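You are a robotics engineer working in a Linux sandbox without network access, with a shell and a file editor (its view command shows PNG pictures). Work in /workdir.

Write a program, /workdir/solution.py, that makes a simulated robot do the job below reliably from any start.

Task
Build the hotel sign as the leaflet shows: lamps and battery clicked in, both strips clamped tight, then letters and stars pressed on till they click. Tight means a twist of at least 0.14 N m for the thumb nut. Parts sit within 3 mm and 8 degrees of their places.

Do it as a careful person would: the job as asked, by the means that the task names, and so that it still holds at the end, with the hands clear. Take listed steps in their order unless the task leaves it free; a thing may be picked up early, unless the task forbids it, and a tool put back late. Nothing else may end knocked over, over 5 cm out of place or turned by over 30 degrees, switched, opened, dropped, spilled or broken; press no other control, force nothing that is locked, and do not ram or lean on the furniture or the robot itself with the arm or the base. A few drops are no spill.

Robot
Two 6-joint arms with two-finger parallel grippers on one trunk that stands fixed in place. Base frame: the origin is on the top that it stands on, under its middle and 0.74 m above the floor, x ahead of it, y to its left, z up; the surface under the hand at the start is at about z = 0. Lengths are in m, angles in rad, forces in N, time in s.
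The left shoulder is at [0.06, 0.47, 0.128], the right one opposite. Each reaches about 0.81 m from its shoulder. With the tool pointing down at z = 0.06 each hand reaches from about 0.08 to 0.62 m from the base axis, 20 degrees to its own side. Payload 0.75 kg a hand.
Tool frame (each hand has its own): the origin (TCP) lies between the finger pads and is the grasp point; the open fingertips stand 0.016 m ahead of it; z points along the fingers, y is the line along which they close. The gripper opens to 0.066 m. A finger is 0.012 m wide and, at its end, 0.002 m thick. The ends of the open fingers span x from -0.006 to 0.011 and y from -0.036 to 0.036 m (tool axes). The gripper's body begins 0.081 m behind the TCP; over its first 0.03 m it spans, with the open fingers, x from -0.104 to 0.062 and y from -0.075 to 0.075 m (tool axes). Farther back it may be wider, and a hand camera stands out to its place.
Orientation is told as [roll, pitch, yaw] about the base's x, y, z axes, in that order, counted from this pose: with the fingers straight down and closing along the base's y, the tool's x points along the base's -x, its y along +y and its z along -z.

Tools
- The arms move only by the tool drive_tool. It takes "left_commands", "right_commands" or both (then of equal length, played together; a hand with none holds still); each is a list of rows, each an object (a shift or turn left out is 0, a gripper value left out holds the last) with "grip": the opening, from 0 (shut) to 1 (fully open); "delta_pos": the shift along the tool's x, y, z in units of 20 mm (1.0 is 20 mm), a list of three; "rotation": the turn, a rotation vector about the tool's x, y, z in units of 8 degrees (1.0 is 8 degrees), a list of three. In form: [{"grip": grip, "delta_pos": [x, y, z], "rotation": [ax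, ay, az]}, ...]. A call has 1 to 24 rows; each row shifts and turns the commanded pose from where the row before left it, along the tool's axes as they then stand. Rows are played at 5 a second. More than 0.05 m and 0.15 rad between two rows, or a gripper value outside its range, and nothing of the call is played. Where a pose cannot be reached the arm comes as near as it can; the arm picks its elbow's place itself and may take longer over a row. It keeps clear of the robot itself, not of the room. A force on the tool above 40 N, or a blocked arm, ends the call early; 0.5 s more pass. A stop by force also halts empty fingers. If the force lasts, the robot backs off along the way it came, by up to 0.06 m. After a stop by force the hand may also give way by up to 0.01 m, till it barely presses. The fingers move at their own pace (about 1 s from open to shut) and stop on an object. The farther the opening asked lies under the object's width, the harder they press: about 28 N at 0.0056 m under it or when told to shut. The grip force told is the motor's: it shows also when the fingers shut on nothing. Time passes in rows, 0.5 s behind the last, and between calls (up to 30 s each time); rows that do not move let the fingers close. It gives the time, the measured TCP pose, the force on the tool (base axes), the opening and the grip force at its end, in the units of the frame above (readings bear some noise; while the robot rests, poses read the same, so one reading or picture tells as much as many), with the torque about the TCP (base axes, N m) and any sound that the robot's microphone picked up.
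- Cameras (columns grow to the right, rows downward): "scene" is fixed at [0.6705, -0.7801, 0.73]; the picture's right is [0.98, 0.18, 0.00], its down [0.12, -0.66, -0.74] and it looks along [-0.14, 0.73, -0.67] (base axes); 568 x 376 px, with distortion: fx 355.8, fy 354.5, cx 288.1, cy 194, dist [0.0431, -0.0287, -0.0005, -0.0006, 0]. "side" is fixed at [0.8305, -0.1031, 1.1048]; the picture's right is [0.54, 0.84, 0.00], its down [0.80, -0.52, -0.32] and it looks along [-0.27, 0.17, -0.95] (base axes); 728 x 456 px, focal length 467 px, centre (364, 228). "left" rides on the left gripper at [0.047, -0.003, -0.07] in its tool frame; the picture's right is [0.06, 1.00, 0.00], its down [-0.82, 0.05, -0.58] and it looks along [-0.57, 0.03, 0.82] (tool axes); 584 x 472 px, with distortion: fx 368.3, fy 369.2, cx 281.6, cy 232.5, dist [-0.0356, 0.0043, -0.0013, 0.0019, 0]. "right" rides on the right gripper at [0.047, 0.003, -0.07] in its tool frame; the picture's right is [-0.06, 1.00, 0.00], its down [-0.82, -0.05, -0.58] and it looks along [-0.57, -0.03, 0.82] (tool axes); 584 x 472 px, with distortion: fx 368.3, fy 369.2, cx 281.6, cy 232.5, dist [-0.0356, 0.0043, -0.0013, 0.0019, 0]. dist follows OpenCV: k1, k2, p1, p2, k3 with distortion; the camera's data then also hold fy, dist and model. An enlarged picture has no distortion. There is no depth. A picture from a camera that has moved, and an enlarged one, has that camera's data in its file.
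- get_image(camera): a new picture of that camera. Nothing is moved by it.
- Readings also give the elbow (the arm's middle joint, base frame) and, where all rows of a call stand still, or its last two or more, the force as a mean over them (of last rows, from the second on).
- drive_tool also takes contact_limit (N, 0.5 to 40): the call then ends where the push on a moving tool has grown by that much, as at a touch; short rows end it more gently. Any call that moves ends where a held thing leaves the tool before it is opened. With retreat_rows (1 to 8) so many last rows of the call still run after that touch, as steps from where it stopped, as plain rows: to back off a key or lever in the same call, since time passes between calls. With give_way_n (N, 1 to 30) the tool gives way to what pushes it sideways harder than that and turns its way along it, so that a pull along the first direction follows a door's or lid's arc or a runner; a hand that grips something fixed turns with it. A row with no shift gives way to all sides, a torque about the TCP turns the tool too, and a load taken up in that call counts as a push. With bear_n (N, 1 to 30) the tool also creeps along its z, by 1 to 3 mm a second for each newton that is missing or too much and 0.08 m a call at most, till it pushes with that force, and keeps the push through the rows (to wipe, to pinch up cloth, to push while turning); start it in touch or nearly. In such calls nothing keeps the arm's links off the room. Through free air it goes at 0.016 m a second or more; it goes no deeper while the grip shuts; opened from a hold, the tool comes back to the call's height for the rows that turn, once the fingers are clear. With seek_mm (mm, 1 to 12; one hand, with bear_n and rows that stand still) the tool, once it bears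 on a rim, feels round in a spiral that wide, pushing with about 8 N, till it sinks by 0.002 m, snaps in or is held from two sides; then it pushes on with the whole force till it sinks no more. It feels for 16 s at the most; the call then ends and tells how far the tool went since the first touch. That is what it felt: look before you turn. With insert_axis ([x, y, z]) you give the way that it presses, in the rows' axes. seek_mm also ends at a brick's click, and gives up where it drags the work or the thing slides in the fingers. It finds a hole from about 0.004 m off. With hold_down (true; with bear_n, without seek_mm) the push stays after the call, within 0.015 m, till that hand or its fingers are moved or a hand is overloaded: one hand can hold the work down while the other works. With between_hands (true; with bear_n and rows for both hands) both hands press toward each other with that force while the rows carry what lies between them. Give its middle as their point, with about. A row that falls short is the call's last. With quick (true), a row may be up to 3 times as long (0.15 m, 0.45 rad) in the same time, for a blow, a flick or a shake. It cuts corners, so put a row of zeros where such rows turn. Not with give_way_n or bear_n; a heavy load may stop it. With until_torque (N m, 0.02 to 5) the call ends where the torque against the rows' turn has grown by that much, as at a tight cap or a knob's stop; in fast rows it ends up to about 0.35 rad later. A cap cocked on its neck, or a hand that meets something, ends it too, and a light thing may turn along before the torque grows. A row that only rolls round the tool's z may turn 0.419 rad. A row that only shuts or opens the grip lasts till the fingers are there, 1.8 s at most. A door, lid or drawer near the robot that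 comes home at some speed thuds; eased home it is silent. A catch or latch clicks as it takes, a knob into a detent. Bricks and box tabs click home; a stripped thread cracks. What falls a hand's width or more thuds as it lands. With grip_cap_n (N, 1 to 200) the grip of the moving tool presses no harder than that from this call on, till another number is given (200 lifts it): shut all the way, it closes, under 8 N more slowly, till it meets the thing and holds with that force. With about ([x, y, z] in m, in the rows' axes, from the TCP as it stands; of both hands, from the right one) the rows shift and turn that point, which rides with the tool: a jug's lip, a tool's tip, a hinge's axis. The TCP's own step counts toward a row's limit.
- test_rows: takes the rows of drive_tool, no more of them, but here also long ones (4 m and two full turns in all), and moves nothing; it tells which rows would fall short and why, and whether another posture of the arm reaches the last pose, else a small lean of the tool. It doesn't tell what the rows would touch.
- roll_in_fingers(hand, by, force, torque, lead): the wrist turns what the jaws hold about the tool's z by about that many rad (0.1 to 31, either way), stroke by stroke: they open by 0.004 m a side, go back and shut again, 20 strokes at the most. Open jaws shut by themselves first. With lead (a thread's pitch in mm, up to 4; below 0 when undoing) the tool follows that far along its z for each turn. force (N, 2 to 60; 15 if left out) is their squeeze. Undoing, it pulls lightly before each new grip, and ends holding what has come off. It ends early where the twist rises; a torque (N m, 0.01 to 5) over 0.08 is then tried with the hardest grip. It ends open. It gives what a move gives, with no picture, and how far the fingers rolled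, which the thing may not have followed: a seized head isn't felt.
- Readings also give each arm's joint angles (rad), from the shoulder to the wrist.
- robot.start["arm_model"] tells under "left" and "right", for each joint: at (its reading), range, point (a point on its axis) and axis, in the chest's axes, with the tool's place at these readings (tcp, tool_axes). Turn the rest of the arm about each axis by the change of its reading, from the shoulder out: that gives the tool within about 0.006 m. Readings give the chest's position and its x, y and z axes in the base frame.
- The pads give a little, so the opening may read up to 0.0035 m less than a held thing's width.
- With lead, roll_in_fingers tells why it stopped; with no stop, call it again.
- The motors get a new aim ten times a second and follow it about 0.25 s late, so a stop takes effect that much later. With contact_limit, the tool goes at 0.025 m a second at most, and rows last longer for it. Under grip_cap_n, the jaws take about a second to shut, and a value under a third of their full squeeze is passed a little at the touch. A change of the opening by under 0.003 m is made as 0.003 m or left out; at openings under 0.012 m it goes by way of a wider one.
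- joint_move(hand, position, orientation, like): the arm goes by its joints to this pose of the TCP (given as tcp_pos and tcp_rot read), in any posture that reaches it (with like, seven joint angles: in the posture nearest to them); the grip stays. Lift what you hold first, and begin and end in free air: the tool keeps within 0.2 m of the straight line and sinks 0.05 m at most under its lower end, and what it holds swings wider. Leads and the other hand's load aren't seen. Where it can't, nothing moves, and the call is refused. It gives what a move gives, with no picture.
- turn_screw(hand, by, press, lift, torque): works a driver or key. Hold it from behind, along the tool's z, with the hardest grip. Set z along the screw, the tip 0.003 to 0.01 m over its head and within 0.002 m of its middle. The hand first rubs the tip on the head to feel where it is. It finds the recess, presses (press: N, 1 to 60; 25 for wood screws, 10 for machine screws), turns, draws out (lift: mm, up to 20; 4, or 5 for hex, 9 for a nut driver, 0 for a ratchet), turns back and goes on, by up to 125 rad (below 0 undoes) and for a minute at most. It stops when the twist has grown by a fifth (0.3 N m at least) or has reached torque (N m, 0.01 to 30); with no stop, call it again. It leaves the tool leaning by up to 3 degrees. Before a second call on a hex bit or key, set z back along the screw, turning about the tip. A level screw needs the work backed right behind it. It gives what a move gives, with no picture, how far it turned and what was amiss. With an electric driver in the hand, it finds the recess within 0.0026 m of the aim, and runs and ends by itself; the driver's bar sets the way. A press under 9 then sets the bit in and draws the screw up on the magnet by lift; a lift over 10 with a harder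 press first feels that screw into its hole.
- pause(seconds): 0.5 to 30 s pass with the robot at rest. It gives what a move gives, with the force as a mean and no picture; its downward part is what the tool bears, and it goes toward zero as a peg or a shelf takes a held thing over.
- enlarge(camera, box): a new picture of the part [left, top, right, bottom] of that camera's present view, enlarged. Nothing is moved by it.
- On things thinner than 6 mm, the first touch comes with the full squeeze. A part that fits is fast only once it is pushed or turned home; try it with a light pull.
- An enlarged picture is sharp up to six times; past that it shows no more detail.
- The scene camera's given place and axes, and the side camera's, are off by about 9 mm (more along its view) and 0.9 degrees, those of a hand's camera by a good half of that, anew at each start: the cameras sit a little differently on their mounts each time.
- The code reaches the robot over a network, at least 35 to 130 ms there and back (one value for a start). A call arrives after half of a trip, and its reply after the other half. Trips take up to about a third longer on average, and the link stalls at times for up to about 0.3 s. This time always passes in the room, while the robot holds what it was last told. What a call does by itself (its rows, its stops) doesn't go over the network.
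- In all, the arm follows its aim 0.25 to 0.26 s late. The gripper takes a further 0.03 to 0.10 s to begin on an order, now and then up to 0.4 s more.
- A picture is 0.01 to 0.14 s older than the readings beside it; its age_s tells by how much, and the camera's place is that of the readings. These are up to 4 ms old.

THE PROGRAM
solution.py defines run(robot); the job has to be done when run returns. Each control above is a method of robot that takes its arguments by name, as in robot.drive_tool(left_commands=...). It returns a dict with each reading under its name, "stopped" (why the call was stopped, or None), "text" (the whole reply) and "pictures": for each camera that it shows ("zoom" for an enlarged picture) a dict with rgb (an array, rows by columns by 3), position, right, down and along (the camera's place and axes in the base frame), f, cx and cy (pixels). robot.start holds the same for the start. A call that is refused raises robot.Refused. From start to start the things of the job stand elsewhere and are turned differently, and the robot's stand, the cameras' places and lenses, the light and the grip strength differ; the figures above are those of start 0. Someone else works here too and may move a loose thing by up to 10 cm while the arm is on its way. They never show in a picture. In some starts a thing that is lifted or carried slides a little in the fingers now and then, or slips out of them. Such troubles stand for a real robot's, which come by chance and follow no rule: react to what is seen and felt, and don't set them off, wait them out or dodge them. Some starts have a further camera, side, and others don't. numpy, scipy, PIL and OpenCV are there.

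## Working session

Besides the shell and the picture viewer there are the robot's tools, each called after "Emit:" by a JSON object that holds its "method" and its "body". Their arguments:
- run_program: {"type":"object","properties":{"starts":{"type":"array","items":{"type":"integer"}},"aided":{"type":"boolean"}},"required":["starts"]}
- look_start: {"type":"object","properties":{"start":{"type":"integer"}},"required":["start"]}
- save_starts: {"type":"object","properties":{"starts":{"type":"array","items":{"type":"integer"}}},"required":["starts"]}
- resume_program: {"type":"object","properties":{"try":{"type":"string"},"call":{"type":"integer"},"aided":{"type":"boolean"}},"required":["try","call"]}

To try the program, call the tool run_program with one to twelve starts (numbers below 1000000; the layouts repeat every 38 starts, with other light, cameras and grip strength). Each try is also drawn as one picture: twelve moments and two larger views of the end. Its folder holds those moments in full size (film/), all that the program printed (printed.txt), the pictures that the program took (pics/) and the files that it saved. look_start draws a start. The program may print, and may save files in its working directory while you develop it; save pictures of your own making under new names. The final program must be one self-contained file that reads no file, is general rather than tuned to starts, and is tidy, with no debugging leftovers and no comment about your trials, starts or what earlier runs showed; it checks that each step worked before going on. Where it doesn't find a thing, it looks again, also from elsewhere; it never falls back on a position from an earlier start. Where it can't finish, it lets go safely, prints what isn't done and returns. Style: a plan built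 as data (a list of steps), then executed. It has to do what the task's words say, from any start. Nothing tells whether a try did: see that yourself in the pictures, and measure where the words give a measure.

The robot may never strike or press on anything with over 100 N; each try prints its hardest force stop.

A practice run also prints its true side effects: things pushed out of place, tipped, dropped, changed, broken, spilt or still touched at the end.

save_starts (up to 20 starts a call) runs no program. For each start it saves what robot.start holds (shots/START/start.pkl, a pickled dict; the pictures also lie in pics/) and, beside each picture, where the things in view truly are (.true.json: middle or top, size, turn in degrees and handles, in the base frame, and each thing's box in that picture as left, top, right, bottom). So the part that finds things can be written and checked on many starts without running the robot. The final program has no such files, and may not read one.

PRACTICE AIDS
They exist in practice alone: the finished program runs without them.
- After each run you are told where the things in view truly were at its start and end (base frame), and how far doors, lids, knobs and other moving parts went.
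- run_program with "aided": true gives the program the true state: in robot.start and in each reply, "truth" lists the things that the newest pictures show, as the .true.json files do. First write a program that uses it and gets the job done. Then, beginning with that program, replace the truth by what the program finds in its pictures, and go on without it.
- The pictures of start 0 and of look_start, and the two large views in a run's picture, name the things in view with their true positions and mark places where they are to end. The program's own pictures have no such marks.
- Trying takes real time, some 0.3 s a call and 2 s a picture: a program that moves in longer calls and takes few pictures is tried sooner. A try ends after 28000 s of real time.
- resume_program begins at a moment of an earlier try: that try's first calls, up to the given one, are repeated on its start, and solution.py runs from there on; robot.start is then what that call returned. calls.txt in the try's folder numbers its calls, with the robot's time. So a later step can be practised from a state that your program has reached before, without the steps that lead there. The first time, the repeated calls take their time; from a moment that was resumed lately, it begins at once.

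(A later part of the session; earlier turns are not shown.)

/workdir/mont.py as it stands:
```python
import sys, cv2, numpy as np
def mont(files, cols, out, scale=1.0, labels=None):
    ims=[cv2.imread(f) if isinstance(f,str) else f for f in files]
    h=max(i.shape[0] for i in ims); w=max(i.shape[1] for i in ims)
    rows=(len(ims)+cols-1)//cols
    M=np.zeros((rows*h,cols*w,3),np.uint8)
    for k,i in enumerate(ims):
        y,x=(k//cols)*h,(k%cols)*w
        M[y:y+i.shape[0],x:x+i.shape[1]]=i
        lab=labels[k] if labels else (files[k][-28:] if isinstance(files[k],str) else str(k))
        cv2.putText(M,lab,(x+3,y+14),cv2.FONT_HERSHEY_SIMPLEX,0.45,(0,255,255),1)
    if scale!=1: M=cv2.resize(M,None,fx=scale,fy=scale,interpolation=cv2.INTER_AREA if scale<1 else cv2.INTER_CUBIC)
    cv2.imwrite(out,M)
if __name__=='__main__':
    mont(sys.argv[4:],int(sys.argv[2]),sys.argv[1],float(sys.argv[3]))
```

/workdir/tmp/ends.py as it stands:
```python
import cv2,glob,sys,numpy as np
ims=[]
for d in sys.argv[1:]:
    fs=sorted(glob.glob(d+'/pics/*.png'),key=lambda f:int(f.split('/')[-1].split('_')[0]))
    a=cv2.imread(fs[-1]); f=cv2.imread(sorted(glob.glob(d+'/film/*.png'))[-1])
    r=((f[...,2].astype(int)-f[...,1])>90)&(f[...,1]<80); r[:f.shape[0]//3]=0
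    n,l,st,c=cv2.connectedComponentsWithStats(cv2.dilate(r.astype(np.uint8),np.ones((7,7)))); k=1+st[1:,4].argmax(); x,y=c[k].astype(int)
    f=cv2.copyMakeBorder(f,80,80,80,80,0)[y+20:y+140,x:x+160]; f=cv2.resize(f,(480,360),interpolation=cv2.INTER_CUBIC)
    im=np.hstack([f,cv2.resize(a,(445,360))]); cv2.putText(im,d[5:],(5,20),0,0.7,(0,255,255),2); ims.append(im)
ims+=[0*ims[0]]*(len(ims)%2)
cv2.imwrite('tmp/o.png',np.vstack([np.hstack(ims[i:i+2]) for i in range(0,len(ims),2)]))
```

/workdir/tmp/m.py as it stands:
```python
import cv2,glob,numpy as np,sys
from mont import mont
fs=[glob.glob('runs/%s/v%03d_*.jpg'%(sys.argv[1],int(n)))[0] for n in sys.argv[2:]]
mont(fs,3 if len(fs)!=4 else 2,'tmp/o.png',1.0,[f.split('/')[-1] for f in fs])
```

Emit:
{"method": "run_program", "body": {"starts": [90,106,108,110,111,112,113,115]}}

```text
start 90: the program ran to its end; ended at 1495 s after 1111 calls; force stops 0; side effects: none; picture: runs/041_start90/film.png
truly, at the start (base frame, m): light box case middle [0.476, -0.113, 0.024], turned -174.0 degrees; letter strip middle [0.5, -0.391, 0.022], turned -179.0 degrees; star strip middle [0.502, -0.473, 0.022], turned -179.0 degrees; clamp bar middle [0.43, -0.328, 0.02], turned 91.0 degrees; clamp bar middle [0.429, -0.276, 0.02], turned 91.0 degrees; lamp module middle [0.44, 0.194, 0.013], turned 20.0 degrees; lamp module middle [0.297, 0.349, 0.007], turned 112.0 degrees; lamp module middle [0.42, 0.348, 0.013], turned 121.0 degrees; lamp module middle [0.359, 0.249, 0.013], turned 139.0 degrees; battery pack middle [0.539, -0.276, 0.014], turned -40.0 degrees; thumb nut middle [0.55, -0.332, 0.013], turned 26.0 degrees; thumb nut middle [0.619, -0.274, 0.013], turned 91.0 degrees; h-shaped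 letter middle [0.613, 0.267, 0.013], turned -75.0 degrees; o-shaped letter middle [0.476, 0.362, 0.013], turned -176.0 degrees; t-shaped letter middle [0.601, 0.338, 0.013], turned 118.0 degrees; e-shaped letter middle [0.412, 0.142, 0.013], turned 105.0 degrees
truly, at the end (base frame, m): light box case middle [0.401, -0.041, 0.024], turned -81.0 degrees; letter strip middle [0.367, -0.047, 0.028], turned -81.0 degrees; star strip middle [0.435, -0.036, 0.028], turned -81.0 degrees; clamp bar middle [0.422, -0.171, 0.031], turned -81.0 degrees; clamp bar middle [0.38, 0.088, 0.031], turned 99.0 degrees; lamp module middle [0.354, 0.028, 0.013], turned 99.0 degrees; lamp module middle [0.378, -0.122, 0.013], turned -81.0 degrees; lamp module middle [0.367, -0.047, 0.013], turned 99.0 degrees; lamp module middle [0.43, -0.006, 0.013], turned -81.0 degrees; battery pack middle [0.445, -0.097, 0.014], turned 99.0 degrees; thumb nut middle [0.38, 0.088, 0.042], turned 122.0 degrees; thumb nut middle [0.422, -0.17, 0.042], turned 67.0 degrees; h-shaped letter middle [0.352, 0.044, 0.034], turned 99.0 degrees; o-shaped letter middle [0.359, -0.002, 0.034], turned -81.0 degrees; t-shaped letter middle [0.367, -0.047, 0.034], turned -81.0 degrees; e-shaped letter middle [0.374, -0.093, 0.034], turned -81.0 degrees
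tighten that nut: the case can't be made out
The thumb nut is tight; the wrist read a twist of 0.31 N m.
The thumb nut is tight; the wrist read a twist of 0.41 N m.
press on the T: the T doesn't go on
DONE

start 106: the program ran to its end; ended at 1684 s after 1341 calls; force stops 0; side effects: none; picture: runs/041_start106/film.png
truly, at the start (base frame, m): light box case middle [0.568, -0.132, 0.024], turned 76.0 degrees; letter strip middle [0.555, -0.449, 0.022], turned 178.0 degrees; star strip middle [0.551, -0.531, 0.022], turned 178.0 degrees; clamp bar middle [0.487, -0.382, 0.02], turned 88.0 degrees; clamp bar middle [0.489, -0.33, 0.02], turned 88.0 degrees; lamp module middle [0.407, 0.084, 0.013], turned 23.0 degrees; lamp module middle [0.503, 0.201, 0.013], turned 5.0 degrees; lamp module middle [0.341, 0.315, 0.007], turned -111.0 degrees; lamp module middle [0.477, 0.246, 0.013], turned -159.0 degrees; battery pack middle [0.613, -0.363, 0.014], turned 88.0 degrees; thumb nut middle [0.573, -0.341, 0.013], turned 171.0 degrees; thumb nut middle [0.679, -0.339, 0.013], turned 88.0 degrees; h-shaped letter middle [0.567, 0.195, 0.013], turned 90.0 degrees; o-shaped letter middle [0.655, 0.065, 0.012], turned -148.0 degrees; t-shaped letter middle [0.629, 0.297, 0.013], turned 60.0 degrees; e-shaped letter middle [0.554, 0.085, 0.013], turned 169.0 degrees
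truly, at the end (base frame, m): light box case middle [0.542, -0.2, 0.024], turned 160.0 degrees; letter strip middle [0.555, -0.168, 0.028], turned 160.0 degrees; star strip middle [0.53, -0.234, 0.028], turned 160.0 degrees; clamp bar middle [0.665, -0.244, 0.031], turned -20.0 degrees; clamp bar middle [0.419, -0.156, 0.031], turned 160.0 degrees; lamp module middle [0.559, -0.244, 0.013], turned -20.0 degrees; lamp module middle [0.482, -0.142, 0.013], turned 160.0 degrees; lamp module middle [0.626, -0.193, 0.013], turned -20.0 degrees; lamp module middle [0.554, -0.168, 0.013], turned -20.0 degrees; battery pack middle [0.472, -0.213, 0.014], turned 160.0 degrees; thumb nut middle [0.666, -0.245, 0.042], turned -112.0 degrees; thumb nut middle [0.419, -0.156, 0.042], turned -175.0 degrees; h-shaped letter middle [0.641, -0.199, 0.034], turned -20.0 degrees; o-shaped letter middle [0.598, -0.183, 0.034], turned 161.0 degrees; t-shaped letter middle [0.555, -0.168, 0.034], turned 160.0 degrees; e-shaped letter middle [0.511, -0.153, 0.034], turned 160.0 degrees
tighten that nut: no hand can turn the nut where it is
The thumb nut is tight; the wrist read a twist of 0.40 N m.
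tighten that nut: no hand can turn the nut where it is
The thumb nut is tight; the wrist read a twist of 0.38 N m.
DONE

start 108: the program ran to its end; ended at 1411 s after 1025 calls; force stops 0; side effects: none; picture: runs/041_start108/film.png
truly, at the start (base frame, m): light box case middle [0.466, -0.037, 0.024], turned 30.0 degrees; letter strip middle [0.48, -0.393, 0.022], turned 180.0 degrees; star strip middle [0.48, -0.475, 0.022], turned 180.0 degrees; clamp bar middle [0.425, -0.331, 0.02], turned -105.0 degrees; clamp bar middle [0.41, -0.277, 0.02], turned 90.0 degrees; lamp module middle [0.353, 0.153, 0.013], turned 105.0 degrees; lamp module middle [0.371, 0.27, 0.013], turned 178.0 degrees; lamp module middle [0.309, 0.318, 0.01], turned 28.0 degrees; lamp module middle [0.387, 0.308, 0.013], turned 13.0 degrees; battery pack middle [0.513, -0.308, 0.014], turned 91.0 degrees; thumb nut middle [0.576, -0.324, 0.013], turned -17.0 degrees; thumb nut middle [0.6, -0.278, 0.013], turned 90.0 degrees; h-shaped letter middle [0.517, 0.245, 0.013], turned 90.0 degrees; o-shaped letter middle [0.612, 0.133, 0.013], turned 100.0 degrees; t-shaped letter middle [0.605, 0.283, 0.013], turned -29.0 degrees; e-shaped letter middle [0.339, 0.218, 0.013], turned -155.0 degrees
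truly, at the end (base frame, m): light box case middle [0.389, -0.039, 0.024], turned 82.0 degrees; letter strip middle [0.423, -0.044, 0.028], turned 82.0 degrees; star strip middle [0.355, -0.033, 0.028], turned 82.0 degrees; clamp bar middle [0.369, -0.169, 0.031], turned -98.0 degrees; clamp bar middle [0.408, 0.091, 0.031], turned 82.0 degrees; lamp module middle [0.434, 0.031, 0.013], turned -99.0 degrees; lamp module middle [0.423, -0.044, 0.013], turned 82.0 degrees; lamp module middle [0.35, -0.063, 0.013], turned 81.0 degrees; lamp module middle [0.412, -0.119, 0.013], turned 82.0 degrees; battery pack middle [0.363, 0.028, 0.014], turned 82.0 degrees; thumb nut middle [0.37, -0.168, 0.042], turned 39.0 degrees; thumb nut middle [0.408, 0.091, 0.042], turned 136.0 degrees; h-shaped letter middle [0.409, -0.135, 0.034], turned -99.0 degrees; o-shaped letter middle [0.416, -0.09, 0.034], turned 81.0 degrees; t-shaped letter middle [0.423, -0.044, 0.034], turned 81.0 degrees; e-shaped letter middle [0.43, 0.001, 0.034], turned 82.0 degrees
The thumb nut is tight; the wrist read a twist of 0.35 N m.
The thumb nut is tight; the wrist read a twist of 0.36 N m.
press on the star: the place of the star is no longer within reach
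DONE

start 110: the program ran to its end; ended at 1742 s after 1425 calls; force stops 0; side effects: none; picture: runs/041_start110/film.png
truly, at the start (base frame, m): light box case middle [0.521, -0.12, 0.024], turned -151.0 degrees; letter strip middle [0.53, -0.443, 0.022], turned 180.0 degrees; star strip middle [0.53, -0.525, 0.022], turned 180.0 degrees; clamp bar middle [0.46, -0.379, 0.02], turned 90.0 degrees; clamp bar middle [0.46, -0.327, 0.02], turned 90.0 degrees; lamp module middle [0.427, 0.09, 0.013], turned 69.0 degrees; lamp module middle [0.372, 0.313, 0.011], turned -165.0 degrees; lamp module middle [0.487, 0.325, 0.011], turned 98.0 degrees; lamp module middle [0.349, 0.2, 0.007], turned 35.0 degrees; battery pack middle [0.598, -0.335, 0.014], turned 79.0 degrees; thumb nut middle [0.664, -0.382, 0.013], turned -52.0 degrees; thumb nut middle [0.662, -0.338, 0.013], turned 102.0 degrees; h-shaped letter middle [0.567, 0.195, 0.013], turned 90.0 degrees; o-shaped letter middle [0.652, 0.123, 0.013], turned -99.0 degrees; t-shaped letter middle [0.661, 0.262, 0.013], turned -124.0 degrees; e-shaped letter middle [0.581, 0.086, 0.013], turned 105.0 degrees
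truly, at the end (base frame, m): light box case middle [0.406, -0.137, 0.024], turned -86.0 degrees; letter strip middle [0.371, -0.14, 0.028], turned -86.0 degrees; star strip middle [0.441, -0.135, 0.028], turned -86.0 degrees; clamp bar middle [0.416, -0.268, 0.031], turned -86.0 degrees; clamp bar middle [0.397, -0.007, 0.031], turned 94.0 degrees; lamp module middle [0.439, -0.105, 0.013], turned 94.0 degrees; lamp module middle [0.376, -0.215, 0.013], turned 94.0 degrees; lamp module middle [0.366, -0.064, 0.013], turned -86.0 degrees; lamp module middle [0.371, -0.139, 0.013], turned 94.0 degrees; battery pack middle [0.445, -0.196, 0.014], turned -86.0 degrees; thumb nut middle [0.397, -0.006, 0.042], turned -130.0 degrees; thumb nut middle [0.415, -0.268, 0.042], turned -18.0 degrees; h-shaped letter middle [0.364, -0.048, 0.034], turned 94.0 degrees; o-shaped letter middle [0.368, -0.094, 0.034], turned -86.0 degrees; t-shaped letter middle [0.371, -0.14, 0.034], turned -86.0 degrees; e-shaped letter middle [0.374, -0.186, 0.034], turned -86.0 degrees
lay on a clamp bar: the bar has slipped
lay on a clamp bar: no way is seen to bring the bar to its place
lay on a clamp bar: the bar isn't where it seemed to be
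lay on a clamp bar: no way is seen to bring the bar to its place
lay on a clamp bar: the bar isn't where it seemed to be
lay on a clamp bar: no way is seen to bring the bar to its place
lay on a clamp bar: the bar isn't where it seemed to be
lay on a clamp bar: no way is seen to bring the bar to its place
put on a thumb nut: the nut isn't where it was
tighten that nut: no hand can turn the nut where it is
The thumb nut is tight; the wrist read a twist of 0.33 N m.
tighten that nut: no hand can turn the nut where it is
The thumb nut is tight; the wrist read a twist of 0.46 N m.
press on the star: the arm was stopped on its way: stopped in row 20 (left hand): the held thing left the tool; the commanded pose is now the measured one
press on the star: no way is seen to bring the star to its place
DONE

start 111: the program ran to its end; ended at 1243 s after 951 calls; force stops 0; side effects: none; picture: runs/041_start111/film.png
truly, at the start (base frame, m): light box case middle [0.54, -0.007, 0.024], turned -112.0 degrees; letter strip middle [0.53, -0.343, 0.022], turned 180.0 degrees; star strip middle [0.53, -0.425, 0.022], turned 180.0 degrees; clamp bar middle [0.46, -0.279, 0.02], turned 90.0 degrees; clamp bar middle [0.46, -0.227, 0.02], turned 90.0 degrees; lamp module middle [0.394, 0.237, 0.013], turned 61.0 degrees; lamp module middle [0.393, 0.363, 0.012], turned 9.0 degrees; lamp module middle [0.364, 0.418, 0.007], turned -109.0 degrees; lamp module middle [0.491, 0.423, 0.013], turned -23.0 degrees; battery pack middle [0.568, -0.257, 0.014], turned 25.0 degrees; thumb nut middle [0.65, -0.28, 0.013], turned 90.0 degrees; thumb nut middle [0.631, -0.22, 0.013], turned -63.0 degrees; h-shaped letter middle [0.616, 0.334, 0.013], turned -127.0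 degrees; o-shaped letter middle [0.657, 0.224, 0.013], turned 51.0 degrees; t-shaped letter middle [0.64, 0.401, 0.013], turned 2.0 degrees; e-shaped letter middle [0.558, 0.234, 0.013], turned 163.0 degrees
truly, at the end (base frame, m): light box case middle [0.4, 0.035, 0.024], turned -94.0 degrees; letter strip middle [0.364, 0.039, 0.028], turned -94.0 degrees; star strip middle [0.435, 0.032, 0.028], turned -94.0 degrees; clamp bar middle [0.41, 0.166, 0.031], turned 85.0 degrees; clamp bar middle [0.39, -0.095, 0.031], turned -94.0 degrees; lamp module middle [0.359, -0.038, 0.013], turned 86.0 degrees; lamp module middle [0.37, 0.114, 0.013], turned -94.0 degrees; lamp module middle [0.437, 0.063, 0.013], turned -94.0 degrees; lamp module middle [0.365, 0.038, 0.013], turned 86.0 degrees; battery pack middle [0.43, -0.029, 0.014], turned 85.0 degrees; thumb nut middle [0.41, 0.166, 0.042], turned -23.0 degrees; thumb nut middle [0.39, -0.095, 0.042], turned -8.0 degrees; h-shaped letter middle [0.371, 0.13, 0.034], turned 86.0 degrees; o-shaped letter middle [0.368, 0.084, 0.034], turned -95.0 degrees; t-shaped letter middle [0.364, 0.039, 0.034], turned -94.0 degrees; e-shaped letter middle [0.361, -0.007, 0.034], turned -94.0 degrees
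The thumb nut is tight; the wrist read a twist of 0.38 N m.
The thumb nut is tight; the wrist read a twist of 0.47 N m.
DONE

start 112: the program ran to its end; ended at 1476 s after 1131 calls; force stops 0; side effects: none; picture: runs/041_start112/film.png
truly, at the start (base frame, m): light box case middle [0.521, -0.13, 0.024], turned 32.0 degrees; letter strip middle [0.53, -0.443, 0.022], turned 180.0 degrees; star strip middle [0.53, -0.525, 0.022], turned 180.0 degrees; clamp bar middle [0.46, -0.379, 0.02], turned 90.0 degrees; clamp bar middle [0.46, -0.327, 0.02], turned 90.0 degrees; lamp module middle [0.455, 0.132, 0.013], turned -179.0 degrees; lamp module middle [0.342, 0.214, 0.007], turned -93.0 degrees; lamp module middle [0.391, 0.297, 0.013], turned -98.0 degrees; lamp module middle [0.483, 0.319, 0.013], turned -44.0 degrees; battery pack middle [0.569, -0.329, 0.014], turned -154.0 degrees; thumb nut middle [0.574, -0.389, 0.013], turned 54.0 degrees; thumb nut middle [0.618, -0.384, 0.013], turned 30.0 degrees; h-shaped letter middle [0.56, 0.254, 0.013], turned -169.0 degrees; o-shaped letter middle [0.642, 0.115, 0.013], turned 90.0 degrees; t-shaped letter middle [0.643, 0.309, 0.013], turned -113.0 degrees; e-shaped letter middle [0.584, 0.164, 0.013], turned 151.0 degrees
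truly, at the end (base frame, m): light box case middle [0.452, -0.157, 0.024], turned -49.0 degrees; letter strip middle [0.426, -0.181, 0.028], turned -49.0 degrees; star strip middle [0.478, -0.134, 0.028], turned -48.0 degrees; clamp bar middle [0.365, -0.06, 0.031], turned -49.0 degrees; clamp bar middle [0.538, -0.255, 0.031], turned 132.0 degrees; lamp module middle [0.458, -0.112, 0.013], turned -48.0 degrees; lamp module middle [0.476, -0.237, 0.013], turned 132.0 degrees; lamp module middle [0.426, -0.181, 0.013], turned 132.0 degrees; lamp module middle [0.375, -0.124, 0.013], turned 132.0 degrees; battery pack middle [0.519, -0.18, 0.014], turned -48.0 degrees; thumb nut middle [0.365, -0.059, 0.042], turned 61.0 degrees; thumb nut middle [0.539, -0.255, 0.042], turned -34.0 degrees; h-shaped letter middle [0.365, -0.112, 0.034], turned 131.0 degrees; o-shaped letter middle [0.396, -0.146, 0.034], turned -49.0 degrees; t-shaped letter middle [0.426, -0.181, 0.034], turned -49.0 degrees; e-shaped letter middle [0.456, -0.215, 0.034], turned -49.0 degrees
lay on the letter strip: the letter strip has slipped
The thumb nut is tight; the wrist read a twist of 0.41 N m.
The thumb nut is tight; the wrist read a twist of 0.34 N m.
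press on the H: the H isn't where it was
DONE

start 113: the program ran to its end; ended at 1316 s after 922 calls; force stops 0; side effects: none; picture: runs/041_start113/film.png
truly, at the start (base frame, m): light box case middle [0.471, 0.017, 0.024], turned 102.0 degrees; letter strip middle [0.53, -0.293, 0.022], turned 180.0 degrees; star strip middle [0.53, -0.375, 0.022], turned 180.0 degrees; clamp bar middle [0.393, -0.227, 0.016], turned -104.0 degrees; clamp bar middle [0.46, -0.177, 0.02], turned 90.0 degrees; lamp module middle [0.386, 0.241, 0.013], turned -53.0 degrees; lamp module middle [0.341, 0.373, 0.007], turned 104.0 degrees; lamp module middle [0.465, 0.369, 0.013], turned 4.0 degrees; lamp module middle [0.502, 0.46, 0.013], turned 78.0 degrees; battery pack middle [0.585, -0.205, 0.014], turned 90.0 degrees; thumb nut middle [0.65, -0.23, 0.013], turned 90.0 degrees; thumb nut middle [0.65, -0.178, 0.013], turned 90.0 degrees; h-shaped letter middle [0.567, 0.345, 0.013], turned 90.0 degrees; o-shaped letter middle [0.646, 0.232, 0.013], turned -127.0 degrees; t-shaped letter middle [0.642, 0.425, 0.013], turned 90.0 degrees; e-shaped letter middle [0.553, 0.227, 0.013], turned 90.0 degrees
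truly, at the end (base frame, m): light box case middle [0.414, 0.067, 0.024], turned 83.0 degrees; letter strip middle [0.448, 0.063, 0.028], turned 83.0 degrees; star strip middle [0.379, 0.071, 0.028], turned 83.0 degrees; clamp bar middle [0.43, 0.197, 0.031], turned -97.0 degrees; clamp bar middle [0.398, -0.063, 0.031], turned -96.0 degrees; lamp module middle [0.457, 0.138, 0.013], turned 83.0 degrees; lamp module middle [0.375, 0.042, 0.013], turned 83.0 degrees; lamp module middle [0.448, 0.063, 0.013], turned 83.0 degrees; lamp module middle [0.439, -0.013, 0.013], turned -97.0 degrees; battery pack middle [0.387, 0.133, 0.014], turned 83.0 degrees; thumb nut middle [0.398, -0.063, 0.042], turned 142.0 degrees; thumb nut middle [0.429, 0.197, 0.042], turned 140.0 degrees; h-shaped letter middle [0.438, -0.028, 0.034], turned -97.0 degrees; o-shaped letter middle [0.443, 0.018, 0.034], turned -97.0 degrees; t-shaped letter middle [0.448, 0.063, 0.034], turned 83.0 degrees; e-shaped letter middle [0.454, 0.109, 0.034], turned 84.0 degrees
The thumb nut is tight; the wrist read a twist of 0.34 N m.
The thumb nut is tight; the wrist read a twist of 0.44 N m.
DONE

start 115: the program ran to its end; ended at 1455 s after 1088 calls; force stops 0; side effects: none; picture: runs/041_start115/film.png
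truly, at the start (base frame, m): light box case middle [0.543, -0.051, 0.024], turned 26.0 degrees; letter strip middle [0.543, -0.338, 0.022], turned -179.0 degrees; star strip middle [0.544, -0.42, 0.022], turned -179.0 degrees; clamp bar middle [0.472, -0.275, 0.02], turned 91.0 degrees; clamp bar middle [0.472, -0.223, 0.02], turned 91.0 degrees; lamp module middle [0.395, 0.164, 0.011], turned -146.0 degrees; lamp module middle [0.456, 0.3, 0.013], turned -113.0 degrees; lamp module middle [0.414, 0.395, 0.013], turned -152.0 degrees; lamp module middle [0.351, 0.42, 0.007], turned -120.0 degrees; battery pack middle [0.618, -0.23, 0.014], turned 63.0 degrees; thumb nut middle [0.556, -0.224, 0.013], turned -98.0 degrees; thumb nut middle [0.679, -0.23, 0.013], turned 123.0 degrees; h-shaped letter middle [0.544, 0.359, 0.013], turned 91.0 degrees; o-shaped letter middle [0.652, 0.249, 0.013], turned 106.0 degrees; t-shaped letter middle [0.657, 0.332, 0.013], turned -4.0 degrees; e-shaped letter middle [0.633, 0.16, 0.011], turned 76.0 degrees
truly, at the end (base frame, m): light box case middle [0.387, -0.007, 0.024], turned -76.0 degrees; letter strip middle [0.352, -0.015, 0.028], turned -77.0 degrees; star strip middle [0.421, 0.001, 0.028], turned -76.0 degrees; clamp bar middle [0.356, 0.119, 0.031], turned -76.0 degrees; clamp bar middle [0.417, -0.135, 0.031], turned -77.0 degrees; lamp module middle [0.335, 0.058, 0.013], turned 104.0 degrees; lamp module middle [0.37, -0.089, 0.013], turned -76.0 degrees; lamp module middle [0.352, -0.016, 0.013], turned -76.0 degrees; lamp module middle [0.413, 0.03, 0.013], turned -76.0 degrees; battery pack middle [0.435, -0.06, 0.014], turned -76.0 degrees; thumb nut middle [0.356, 0.12, 0.042], turned -85.0 degrees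; thumb nut middle [0.417, -0.135, 0.042], turned -176.0 degrees; h-shaped letter middle [0.331, 0.074, 0.034], turned 103.0 degrees; o-shaped letter middle [0.342, 0.03, 0.034], turned -77.0 degrees; t-shaped letter middle [0.352, -0.015, 0.034], turned -77.0 degrees; e-shaped letter middle [0.363, -0.06, 0.034], turned -77.0 degrees
click in the battery: the battery hasn't come down on its seat
The thumb nut is tight; the wrist read a twist of 0.33 N m.
The thumb nut is tight; the wrist read a twist of 0.32 N m.
press on the E: the E can't be made out in the fingers
DONE
```

```bash
cd /workdir; export PYTHONPATH=$PYTHONPATH:.:tmp; cat exp/none.py; python3 tmp/ends.py runs/041_start*; grep -n "STEP\|TROUBLE\|route\|confirm\|find \|DRAG\|onward\|thing \| load " runs/041_start110/log.txt | awk '/STEP 10/,/STEP 13/' | cut -c1-210
```

```text
360:STEP 10 lay on a clamp bar call 343 t 371.3 cpu 76 MB 239
361:  route bar [ 459 -377   16   90    0] ('right', 'lean', 33, 'open', 35, 'tip', [0, 2, 0], 'elbow 1.01')
363:  thing 0.98 [ 459.6 -380.3   16.8   89.8    0.6] change [-3.7 -0.7  0.9  0.3  0.3 -0. ] v116
365:  thing 0.86 [ 459.9 -380.2   16.2   89.7    0.7] change [ 0.1 -0.3 -0.6  0.3 -0.6 -0.1] v117
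370:  load 0.68 K [-9.5  0.4 31. ] v118
371:  onward 5.3 ([449, 23, 27, -27, 0], 'REST', 'lean', 32, 'elbow 1.02') tip [-0.   3.4 20.2] firm [inf]
372:     r jump #353 t 380.7 tip [ 473.8 -381.9   72.6] dq [-2  2 -7 -2  5  0] lag [   2 -108    3    2   -5    0] F [-1.5 -0.1 -0.8] Mz -0.02 w 0.0 24.5 stopped (right hand): the held thing left the tool; the 
375:!!! TROUBLE in put the bar has slipped v119
384:  find {'bar': 1} bar [407 -17  35   5  17]
388:  confirm bar True 0.57 [411.8 -13.6  21.    0.5  20.5] v122
389:  route bar [412 -14  21   1  21] None
391:  confirm bar True 0.60 [411.6 -27.4  22.7   1.1  20.4] v123
392:  route bar [412 -27  23   1  20] None
393:!!! TROUBLE in pick no way is seen to bring the bar to its place v124
398:  DRAG [421 -76   0 -87   0] ('->', [442, -89, 0, -82, 0], 'right', [95, 36, 22], 'lean', 0, 2)
412:  DRAG [441 -87   0 -82   0] ('->', [450, -90, 0, -78, 0], 'right', [95, -36, 22], 'lean', 0, 1)
425:  DRAG [448 -88   0 -79   0] None
426:  route bar [412 -27  23   1  20] None
428:  confirm bar False 0.42 [411.6 -27.4  22.7   1.1  20.4] v131
429:!!! TROUBLE in pick the bar isn't where it seemed to be v132
433:  find {'bar': 1} bar [384 -94  19  11  91]
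436:  confirm bar True 0.62 [ 388.  -100.5   14.1   11.6   91.3] v135
438:  route bar [ 390 -104    7   11   92] None
440:  confirm bar True 0.74 [ 392.  -102.1    3.9   10.4   93.1] v136
441:  route bar [ 392 -102    4   10   93] None
442:!!! TROUBLE in pick no way is seen to bring the bar to its place v137
447:  DRAG [448 -87   0 -79   0] ('->', [421, -91, 0, -75, 0], 'right', [-45, -36, 23], 'lean', 8, 2)
460:  DRAG [422 -94   0 -75   0] ('->', [443, -146, 0, -69, 0], 'right', [-45, -36, 22], 'lean', 0, 4)
474:  DRAG [ 440 -145    0  -68    0] None
476:  route bar [ 393 -102    4   12   92] None
478:  confirm bar False 0.37 [ 393.1 -101.9    4.2   11.8   92.5] v144
479:!!! TROUBLE in pick the bar isn't where it seemed to be v145
483:  find {'bar': 1} bar [ 358 -113   22   23   92]
486:  confirm bar True 0.61 [ 362.8 -119.    15.7   22.8   91.9] v148
488:  route bar [ 365 -119   10   22   94] None
490:  confirm bar True 0.63 [ 365.3 -117.2    4.6   22.4   93.9] v149
491:  route bar [ 365 -117    5   22   94] None
492:!!! TROUBLE in pick no way is seen to bring the bar to its place v150
497:  DRAG [ 440 -144    0  -67    0] ('->', [461, -123, 0, -69, 0], 'right', [0, -36, 22], 'lean', 0, 2)
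510:  DRAG [ 462 -125    0  -69    0] ('->', [589, -170, 0, -31, 0], 'right', [97, -36, 24], 'lean', 28, 13)
526:  DRAG [ 576 -162    0  -31    0] ('->', [602, -206, 0, -16, 0], 'right', [-95, -36, 23], 'lean', 8, 5)
539:  DRAG [ 603 -205    0  -15    0] None
540:  route bar [ 459 -324   16   90    0] ('right', 'lean', 0, 'open', 35, 'tip', [0, 0, -3], 'elbow 1.51')
542:  thing 0.97 [ 464.3 -325.4   15.    89.4    0.5] change [-1.7 -5.4 -1.2 -0.5 -0.3 -0.5] v159
544:  thing 0.91 [ 464.4 -326.1   14.    89.2    0.8] change [-0.6 -0.1 -0.9 -0.2 -0.1 -0.1] v160
549:  load 0.81 K [3.3 0.1 6.8] v161
550:  onward 2.5 ([388, -245, 9, 80, 0], 'REST', 'lean', 1, 'elbow 1.65') tip [-0.2  0.7 -8.6] firm [inf]
556:  route bar [ 388 -245    0   80    0] ('right', 'lean', 0, 'open', 35, 'tip', [0, 0, 0], 'elbow 1.65')
559:  thing 0.98 [ 391.6 -244.2   -1.    77.8    0.2] change [ 1.4 -3.1 -1.  -0.2 -0.1 -2.2] v162
561:  thing 0.95 [ 392.1 -245.1   -2.    77.8    0.6] change [-0.8 -0.6 -1.1 -0.4 -0.2  0. ] v163
569:  load 0.88 K [ 4. -0. 16.] v164
570:  onward 0.0 ([476, -171, 27, 165, 0], 'SEAT', 'lean', -3, 'elbow 1.07') tip [0.  0.1 0.5] firm [0.]
599:STEP 11 lay on a clamp bar call 573 t 603.9 cpu 125 MB 262
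601:  route bar [ 364 -117    4   23   94] None
603:  confirm bar False 0.02 [ 364.4 -116.9    4.4   22.6   93.9] v179
604:!!! TROUBLE in pick the bar isn't where it seemed to be v180
608:  find {'bar': 1} 
611:  find {'bar': 1} 
614:  find {'bar': 1} 
617:  find {'bar': 1} 
620:  find {'bar': 1} 
623:  find {'bar': 1} 
626:  find {'bar': 1} 
629:  find {'bar': 1} 
632:  find {'bar': 1} 
635:  find {'bar': 1} bar [ 486 -382   12   81    9]
638:  confirm bar True 0.82 [ 485.8 -382.4   14.1   80.1    7.2] v192
639:  route bar [ 486 -382   14   80    7] None
641:  confirm bar True 0.82 [ 485.8 -382.5   13.9   80.     7.2] v193
642:  route bar [ 486 -382   14   80    7] None
643:!!! TROUBLE in pick no way is seen to bring the bar to its place v194
648:  DRAG [ 602 -204    0  -15    0] ('->', [481, -114, 0, -41, 0], 'right', [-95, -36, 22], 'lean', 0, 12)
663:  DRAG [ 480 -116    0  -42    0] None
664:  route bar [ 486 -382   14   80    7] ('right', 'lean', 8, 'open', 35, 'tip', [0, 1, -1], 'elbow 1.34')
666:  thing 0.98 [ 486.6 -384.7   12.7   80.5    7.7] change [-2.  -1.  -1.2 -0.5  0.1  0.4] v199
668:  thing 0.97 [ 486.7 -384.6   13.6   80.4    7.7] change [ 0.1 -0.2  0.8  0.1 -0.8 -0.1] v200
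675:  load 0.84 K [ 3.1  0.  15.3] v201
676:  onward 0.3 ([577, -204, 27, -42, 0], 'SEAT', 'lean', 15, 'elbow 0.96') tip [-0.   0.9  0. ] firm [0.]
721:STEP 12 put on a thumb nut call 680 t 707.8 cpu 155 MB 262
722:  route nut [ 663 -379    7   48    0] ('right', 'lean', -15, 'open', 37, 'tip', [0, -1, 5], 'elbow 0.69')
724:  thing 0.89 [ 670.1 -385.8    6.7   48.     0.3] change [ -0.  -10.   -0.2   0.2  -0.   -0.2] v224
725:  route nut [ 670 -386    7   48    0] ('right', 'lean', -15, 'open', 37, 'tip', [1, 0, 5], 'elbow 0.65')
727:  thing 0.86 [ 669.9 -385.8    6.8   49.6    0.2] change [-0.1  0.1  0.1 -0.3  0.2  1.6] v225
729:  thing 0.81 [ 664.1 -384.1    7.2   51.7    0.8] change [-2.5  5.6  0.4 -0.2  0.6  2.1] v226
730:  route nut [ 664 -384    7   52    1] ('right', 'lean', -14, 'open', 37, 'tip', [1, 0, 5], 'elbow 0.69')
733:!!! TROUBLE in see_thing the nut isn't where it was v227
737:  find {'nut': 1} nut [ 583 -358    7   47    0]
740:  confirm nut True 0.93 [ 582.3 -359.     5.8   46.6    0.7] v230
741:  route nut [ 582 -359    6   47    1] ('right', 'lean', 9, 'open', 37, 'tip', [0, 0, 5], 'elbow 0.90')
743:  thing 0.94 [ 581.9 -357.7    6.5   46.8    1.2] change [ 0.7  1.1  0.7 -1.4  1.2  0.3] v231
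745:  thing 0.91 [ 581.7 -359.     4.8   48.4    0.5] change [-1.  -0.7 -1.7  0.5 -0.5  1.6] v232
750:  load 0.87 K [ 3.  -0.1 18.7] v233
751:  onward 0.1 ([383, -27, 35, 18, 0], 'SEAT', 'lean', 9, 'elbow 1.01') tip [0.3 0.4 3.3] firm [0.]
773:STEP 13 tighten that nut call 724 t 745.1 cpu 163 MB 262
```

View /workdir/tmp/o.png

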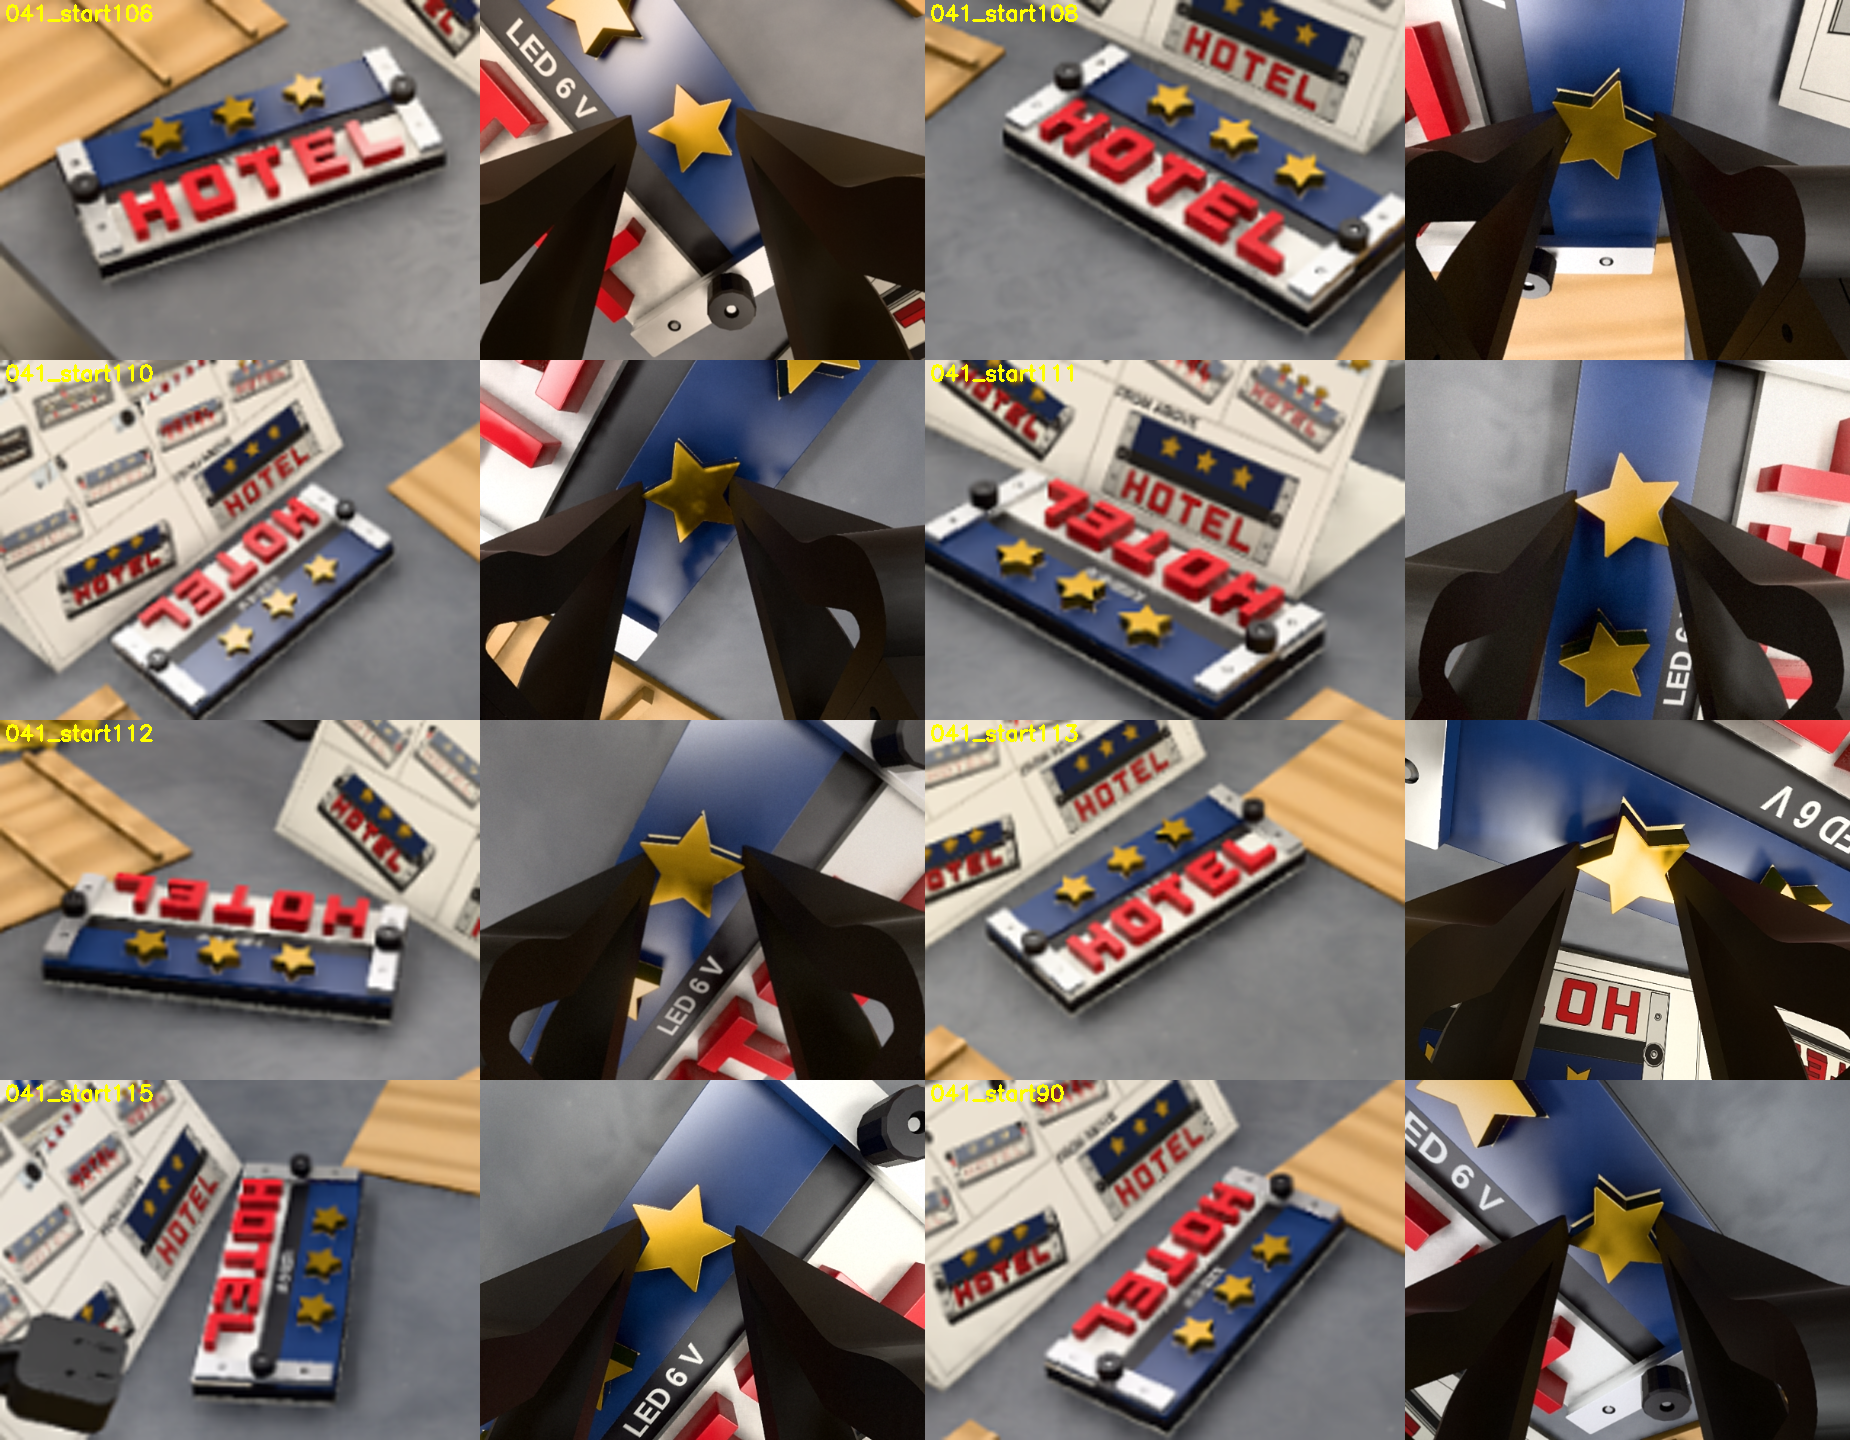

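```bash
cd /workdir; export PYTHONPATH=$PYTHONPATH:.:tmp; sed -n 360,392p runs/041_start110/log.txt | cut -c1-250; python3 tmp/m.py 041_start110 117 118 119 121 122 123 135 136 148
```

```text
STEP 10 lay on a clamp bar call 343 t 371.3 cpu 76 MB 239
  route bar [ 459 -377   16   90    0] ('right', 'lean', 33, 'open', 35, 'tip', [0, 2, 0], 'elbow 1.01')
     r jump #344 t 374.0 tip [ 481.9 -375.4   96.7] dq [-534  113 -191 -107  770 1156] lag [-3 -9 -8  1  4  4] F [-13.4  -2.   -1.7] Mz 0.0 w 65.1 0.0  
  thing 0.98 [ 459.6 -380.3   16.8   89.8    0.6] change [-3.7 -0.7  0.9  0.3  0.3 -0. ] v116
     r glide #346 t 375.0 tip [ 458.1 -381.4   44. ] dq [  -4  -35  255   -8 -192  -18] lag [  1 -51   8  -2  -9   1] F [13.3  2.8 -1.4] Mz -0.03 w 65.1 0.1  
  thing 0.86 [ 459.9 -380.2   16.2   89.7    0.7] change [ 0.1 -0.3 -0.6  0.3 -0.6 -0.1] v117
     r grip #348 t 376.4 tip [ 457.8 -381.8   44.2] dq [  0  -9  12  -2 -12  -1] lag [  1 -42  -4   0   3   2] F [10.3  2.2 -2.1] Mz 0.01 w 35.0 0.1  
     r glide #349 t 377.3 tip [ 458.2 -381.2   16.2] dq [ -2  42  23   5 -61  -7] lag [-1 -1 -2  6  0 -3] F [ 1.8 -0.2  2.3] Mz 0.04 w 35.0 0.1  
     r grip #350 t 378.5 tip [ 457.4 -381.4   14.9] dq [ 0  0  5  0 -4 -2] lag [-1 -1 -7  6  4 -1] F [3.5 0.8 5.3] Mz 0.05 w 18.9 33.1  
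     r glide #351 t 379.8 tip [ 472.9 -380.8   71.7] dq [  -3   -5 -188    2  194   16] lag [ -4  -2 -22   3  14   3] F [-12.9  -2.3  -1.2] Mz -0.02 w 20.2 0.1  
  load 0.68 K [-9.5  0.4 31. ] v118
  onward 5.3 ([449, 23, 27, -27, 0], 'REST', 'lean', 32, 'elbow 1.02') tip [-0.   3.4 20.2] firm [inf]
     r jump #353 t 380.7 tip [ 473.8 -381.9   72.6] dq [-2  2 -7 -2  5  0] lag [   2 -108    3    2   -5    0] F [-1.5 -0.1 -0.8] Mz -0.02 w 0.0 24.5 stopped (right hand): the held thing left the tool; the commanded pose is now the measured one 
     r jump #354 t 383.4 tip [442.    2.9 158.9] dq [  672  -288   220   107 -1089  2602] lag [  5 -46  -3  -1  -1  12] F [8.9 9.3 1.6] Mz 0.06 w 0.0 24.7  
     r jump #355 t 384.2 tip [440.8   4.3 135.4] dq [ 4 38  0 -4  2 10] lag [ 1 -4 -3  3 -3  2] F [ 0.4 -1.   2.3] Mz 0.04 w 0.0 24.9  
!!! TROUBLE in put the bar has slipped v119
     r grip #356 t 385.0 tip [441.    4.4 134. ] dq [ 0  2  1  0 -2  0] lag [ 1 -6 -4  3 -1  2] F [0.8 1.  3.4] Mz 0.06 w 0.0 25.0  
     r grip #357 t 386.1 tip [441.2   4.2 134. ] dq [ 0  0  0 -2  0  0] lag [ 1 -6 -4  5 -1  2] F [-1.8 -2.5  1.1] Mz -0.03 w 16.0 0.1  
     r jump #358 t 388.3 tip [351.2 -77.4 139.8] dq [   57    10  -153  -129   721 -1883] lag [  2  -6 -14   0   5  -9] F [-7.6 -9.1 -2.6] Mz -0.01 w 16.0 0.0  
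     r grip #359 t 389.7 tip [351.5 -78.1 139.8] dq [ 0  0  0 -3  2 -7] lag [  2  -6 -14   3   3  -2] F [-5.7 -8.1 -2.6] Mz -0.01 w 65.8 0.1  
   case 0.93 [419.6 -77.   -0.  -87.1   0.2] err [-1.1  0.3 -0.5  2.2  0.4 -3.3] v120
     r jump #361 t 391.9 tip [ 370.9 -448.2  220.1] dq [ -820  -659   632   -67    -6 -1124] lag [ -9 -31   2   5  -4 -10] F [6.4 0.7 2.7] Mz -0.02 w 65.8 0.0  
     l jump #362 t 393.6 tip [381.2  62.8 151.2] dq [-833  754 -831    1   68 -347] lag [ -2  -2 -19   0   7   2] F [-8.4 11.2 -4.7] Mz -0.04 w 22.1 0.0  
     l grip #363 t 395.0 tip [381.8  62.8 150.7] dq [ 0  2 -2  2  0  2] lag [ -2  -4 -17  -2   7   0] F [-4.1  5.9 -1.4] Mz 0.06 w 65.6 0.2  
  find {'bar': 1} bar [407 -17  35   5  17]
  shots v121
     l jump #365 t 398.2 tip [371.2 448.7 221.3] dq [ 828 -754  831    2  -61  347] lag [  6 -30   4  -4  -4   4] F [ 7.5 -2.1  3.2] Mz 0.02 w 65.6 0.0  
     r jump #366 t 399.9 tip [378.7 -71.  138. ] dq [ 822  713 -723    4   -5   75] lag [  3  -1 -17   1   1   2] F [-7.6 -9.8 -3.1] Mz 0.02 w 65.8 0.0  
  confirm bar True 0.57 [411.8 -13.6  21.    0.5  20.5] v122
  route bar [412 -14  21   1  21] None
     r jump #368 t 401.0 tip [382.4 -66.4 123.5] dq [  0  34 -10   0 -17   0] lag [  0  -6 -11   1  -7   0] F [ -7.8 -10.3  -2.6] Mz 0.02 w 65.8 0.1  
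  confirm bar True 0.60 [411.6 -27.4  22.7   1.1  20.4] v123
  route bar [412 -27  23   1  20] None
```

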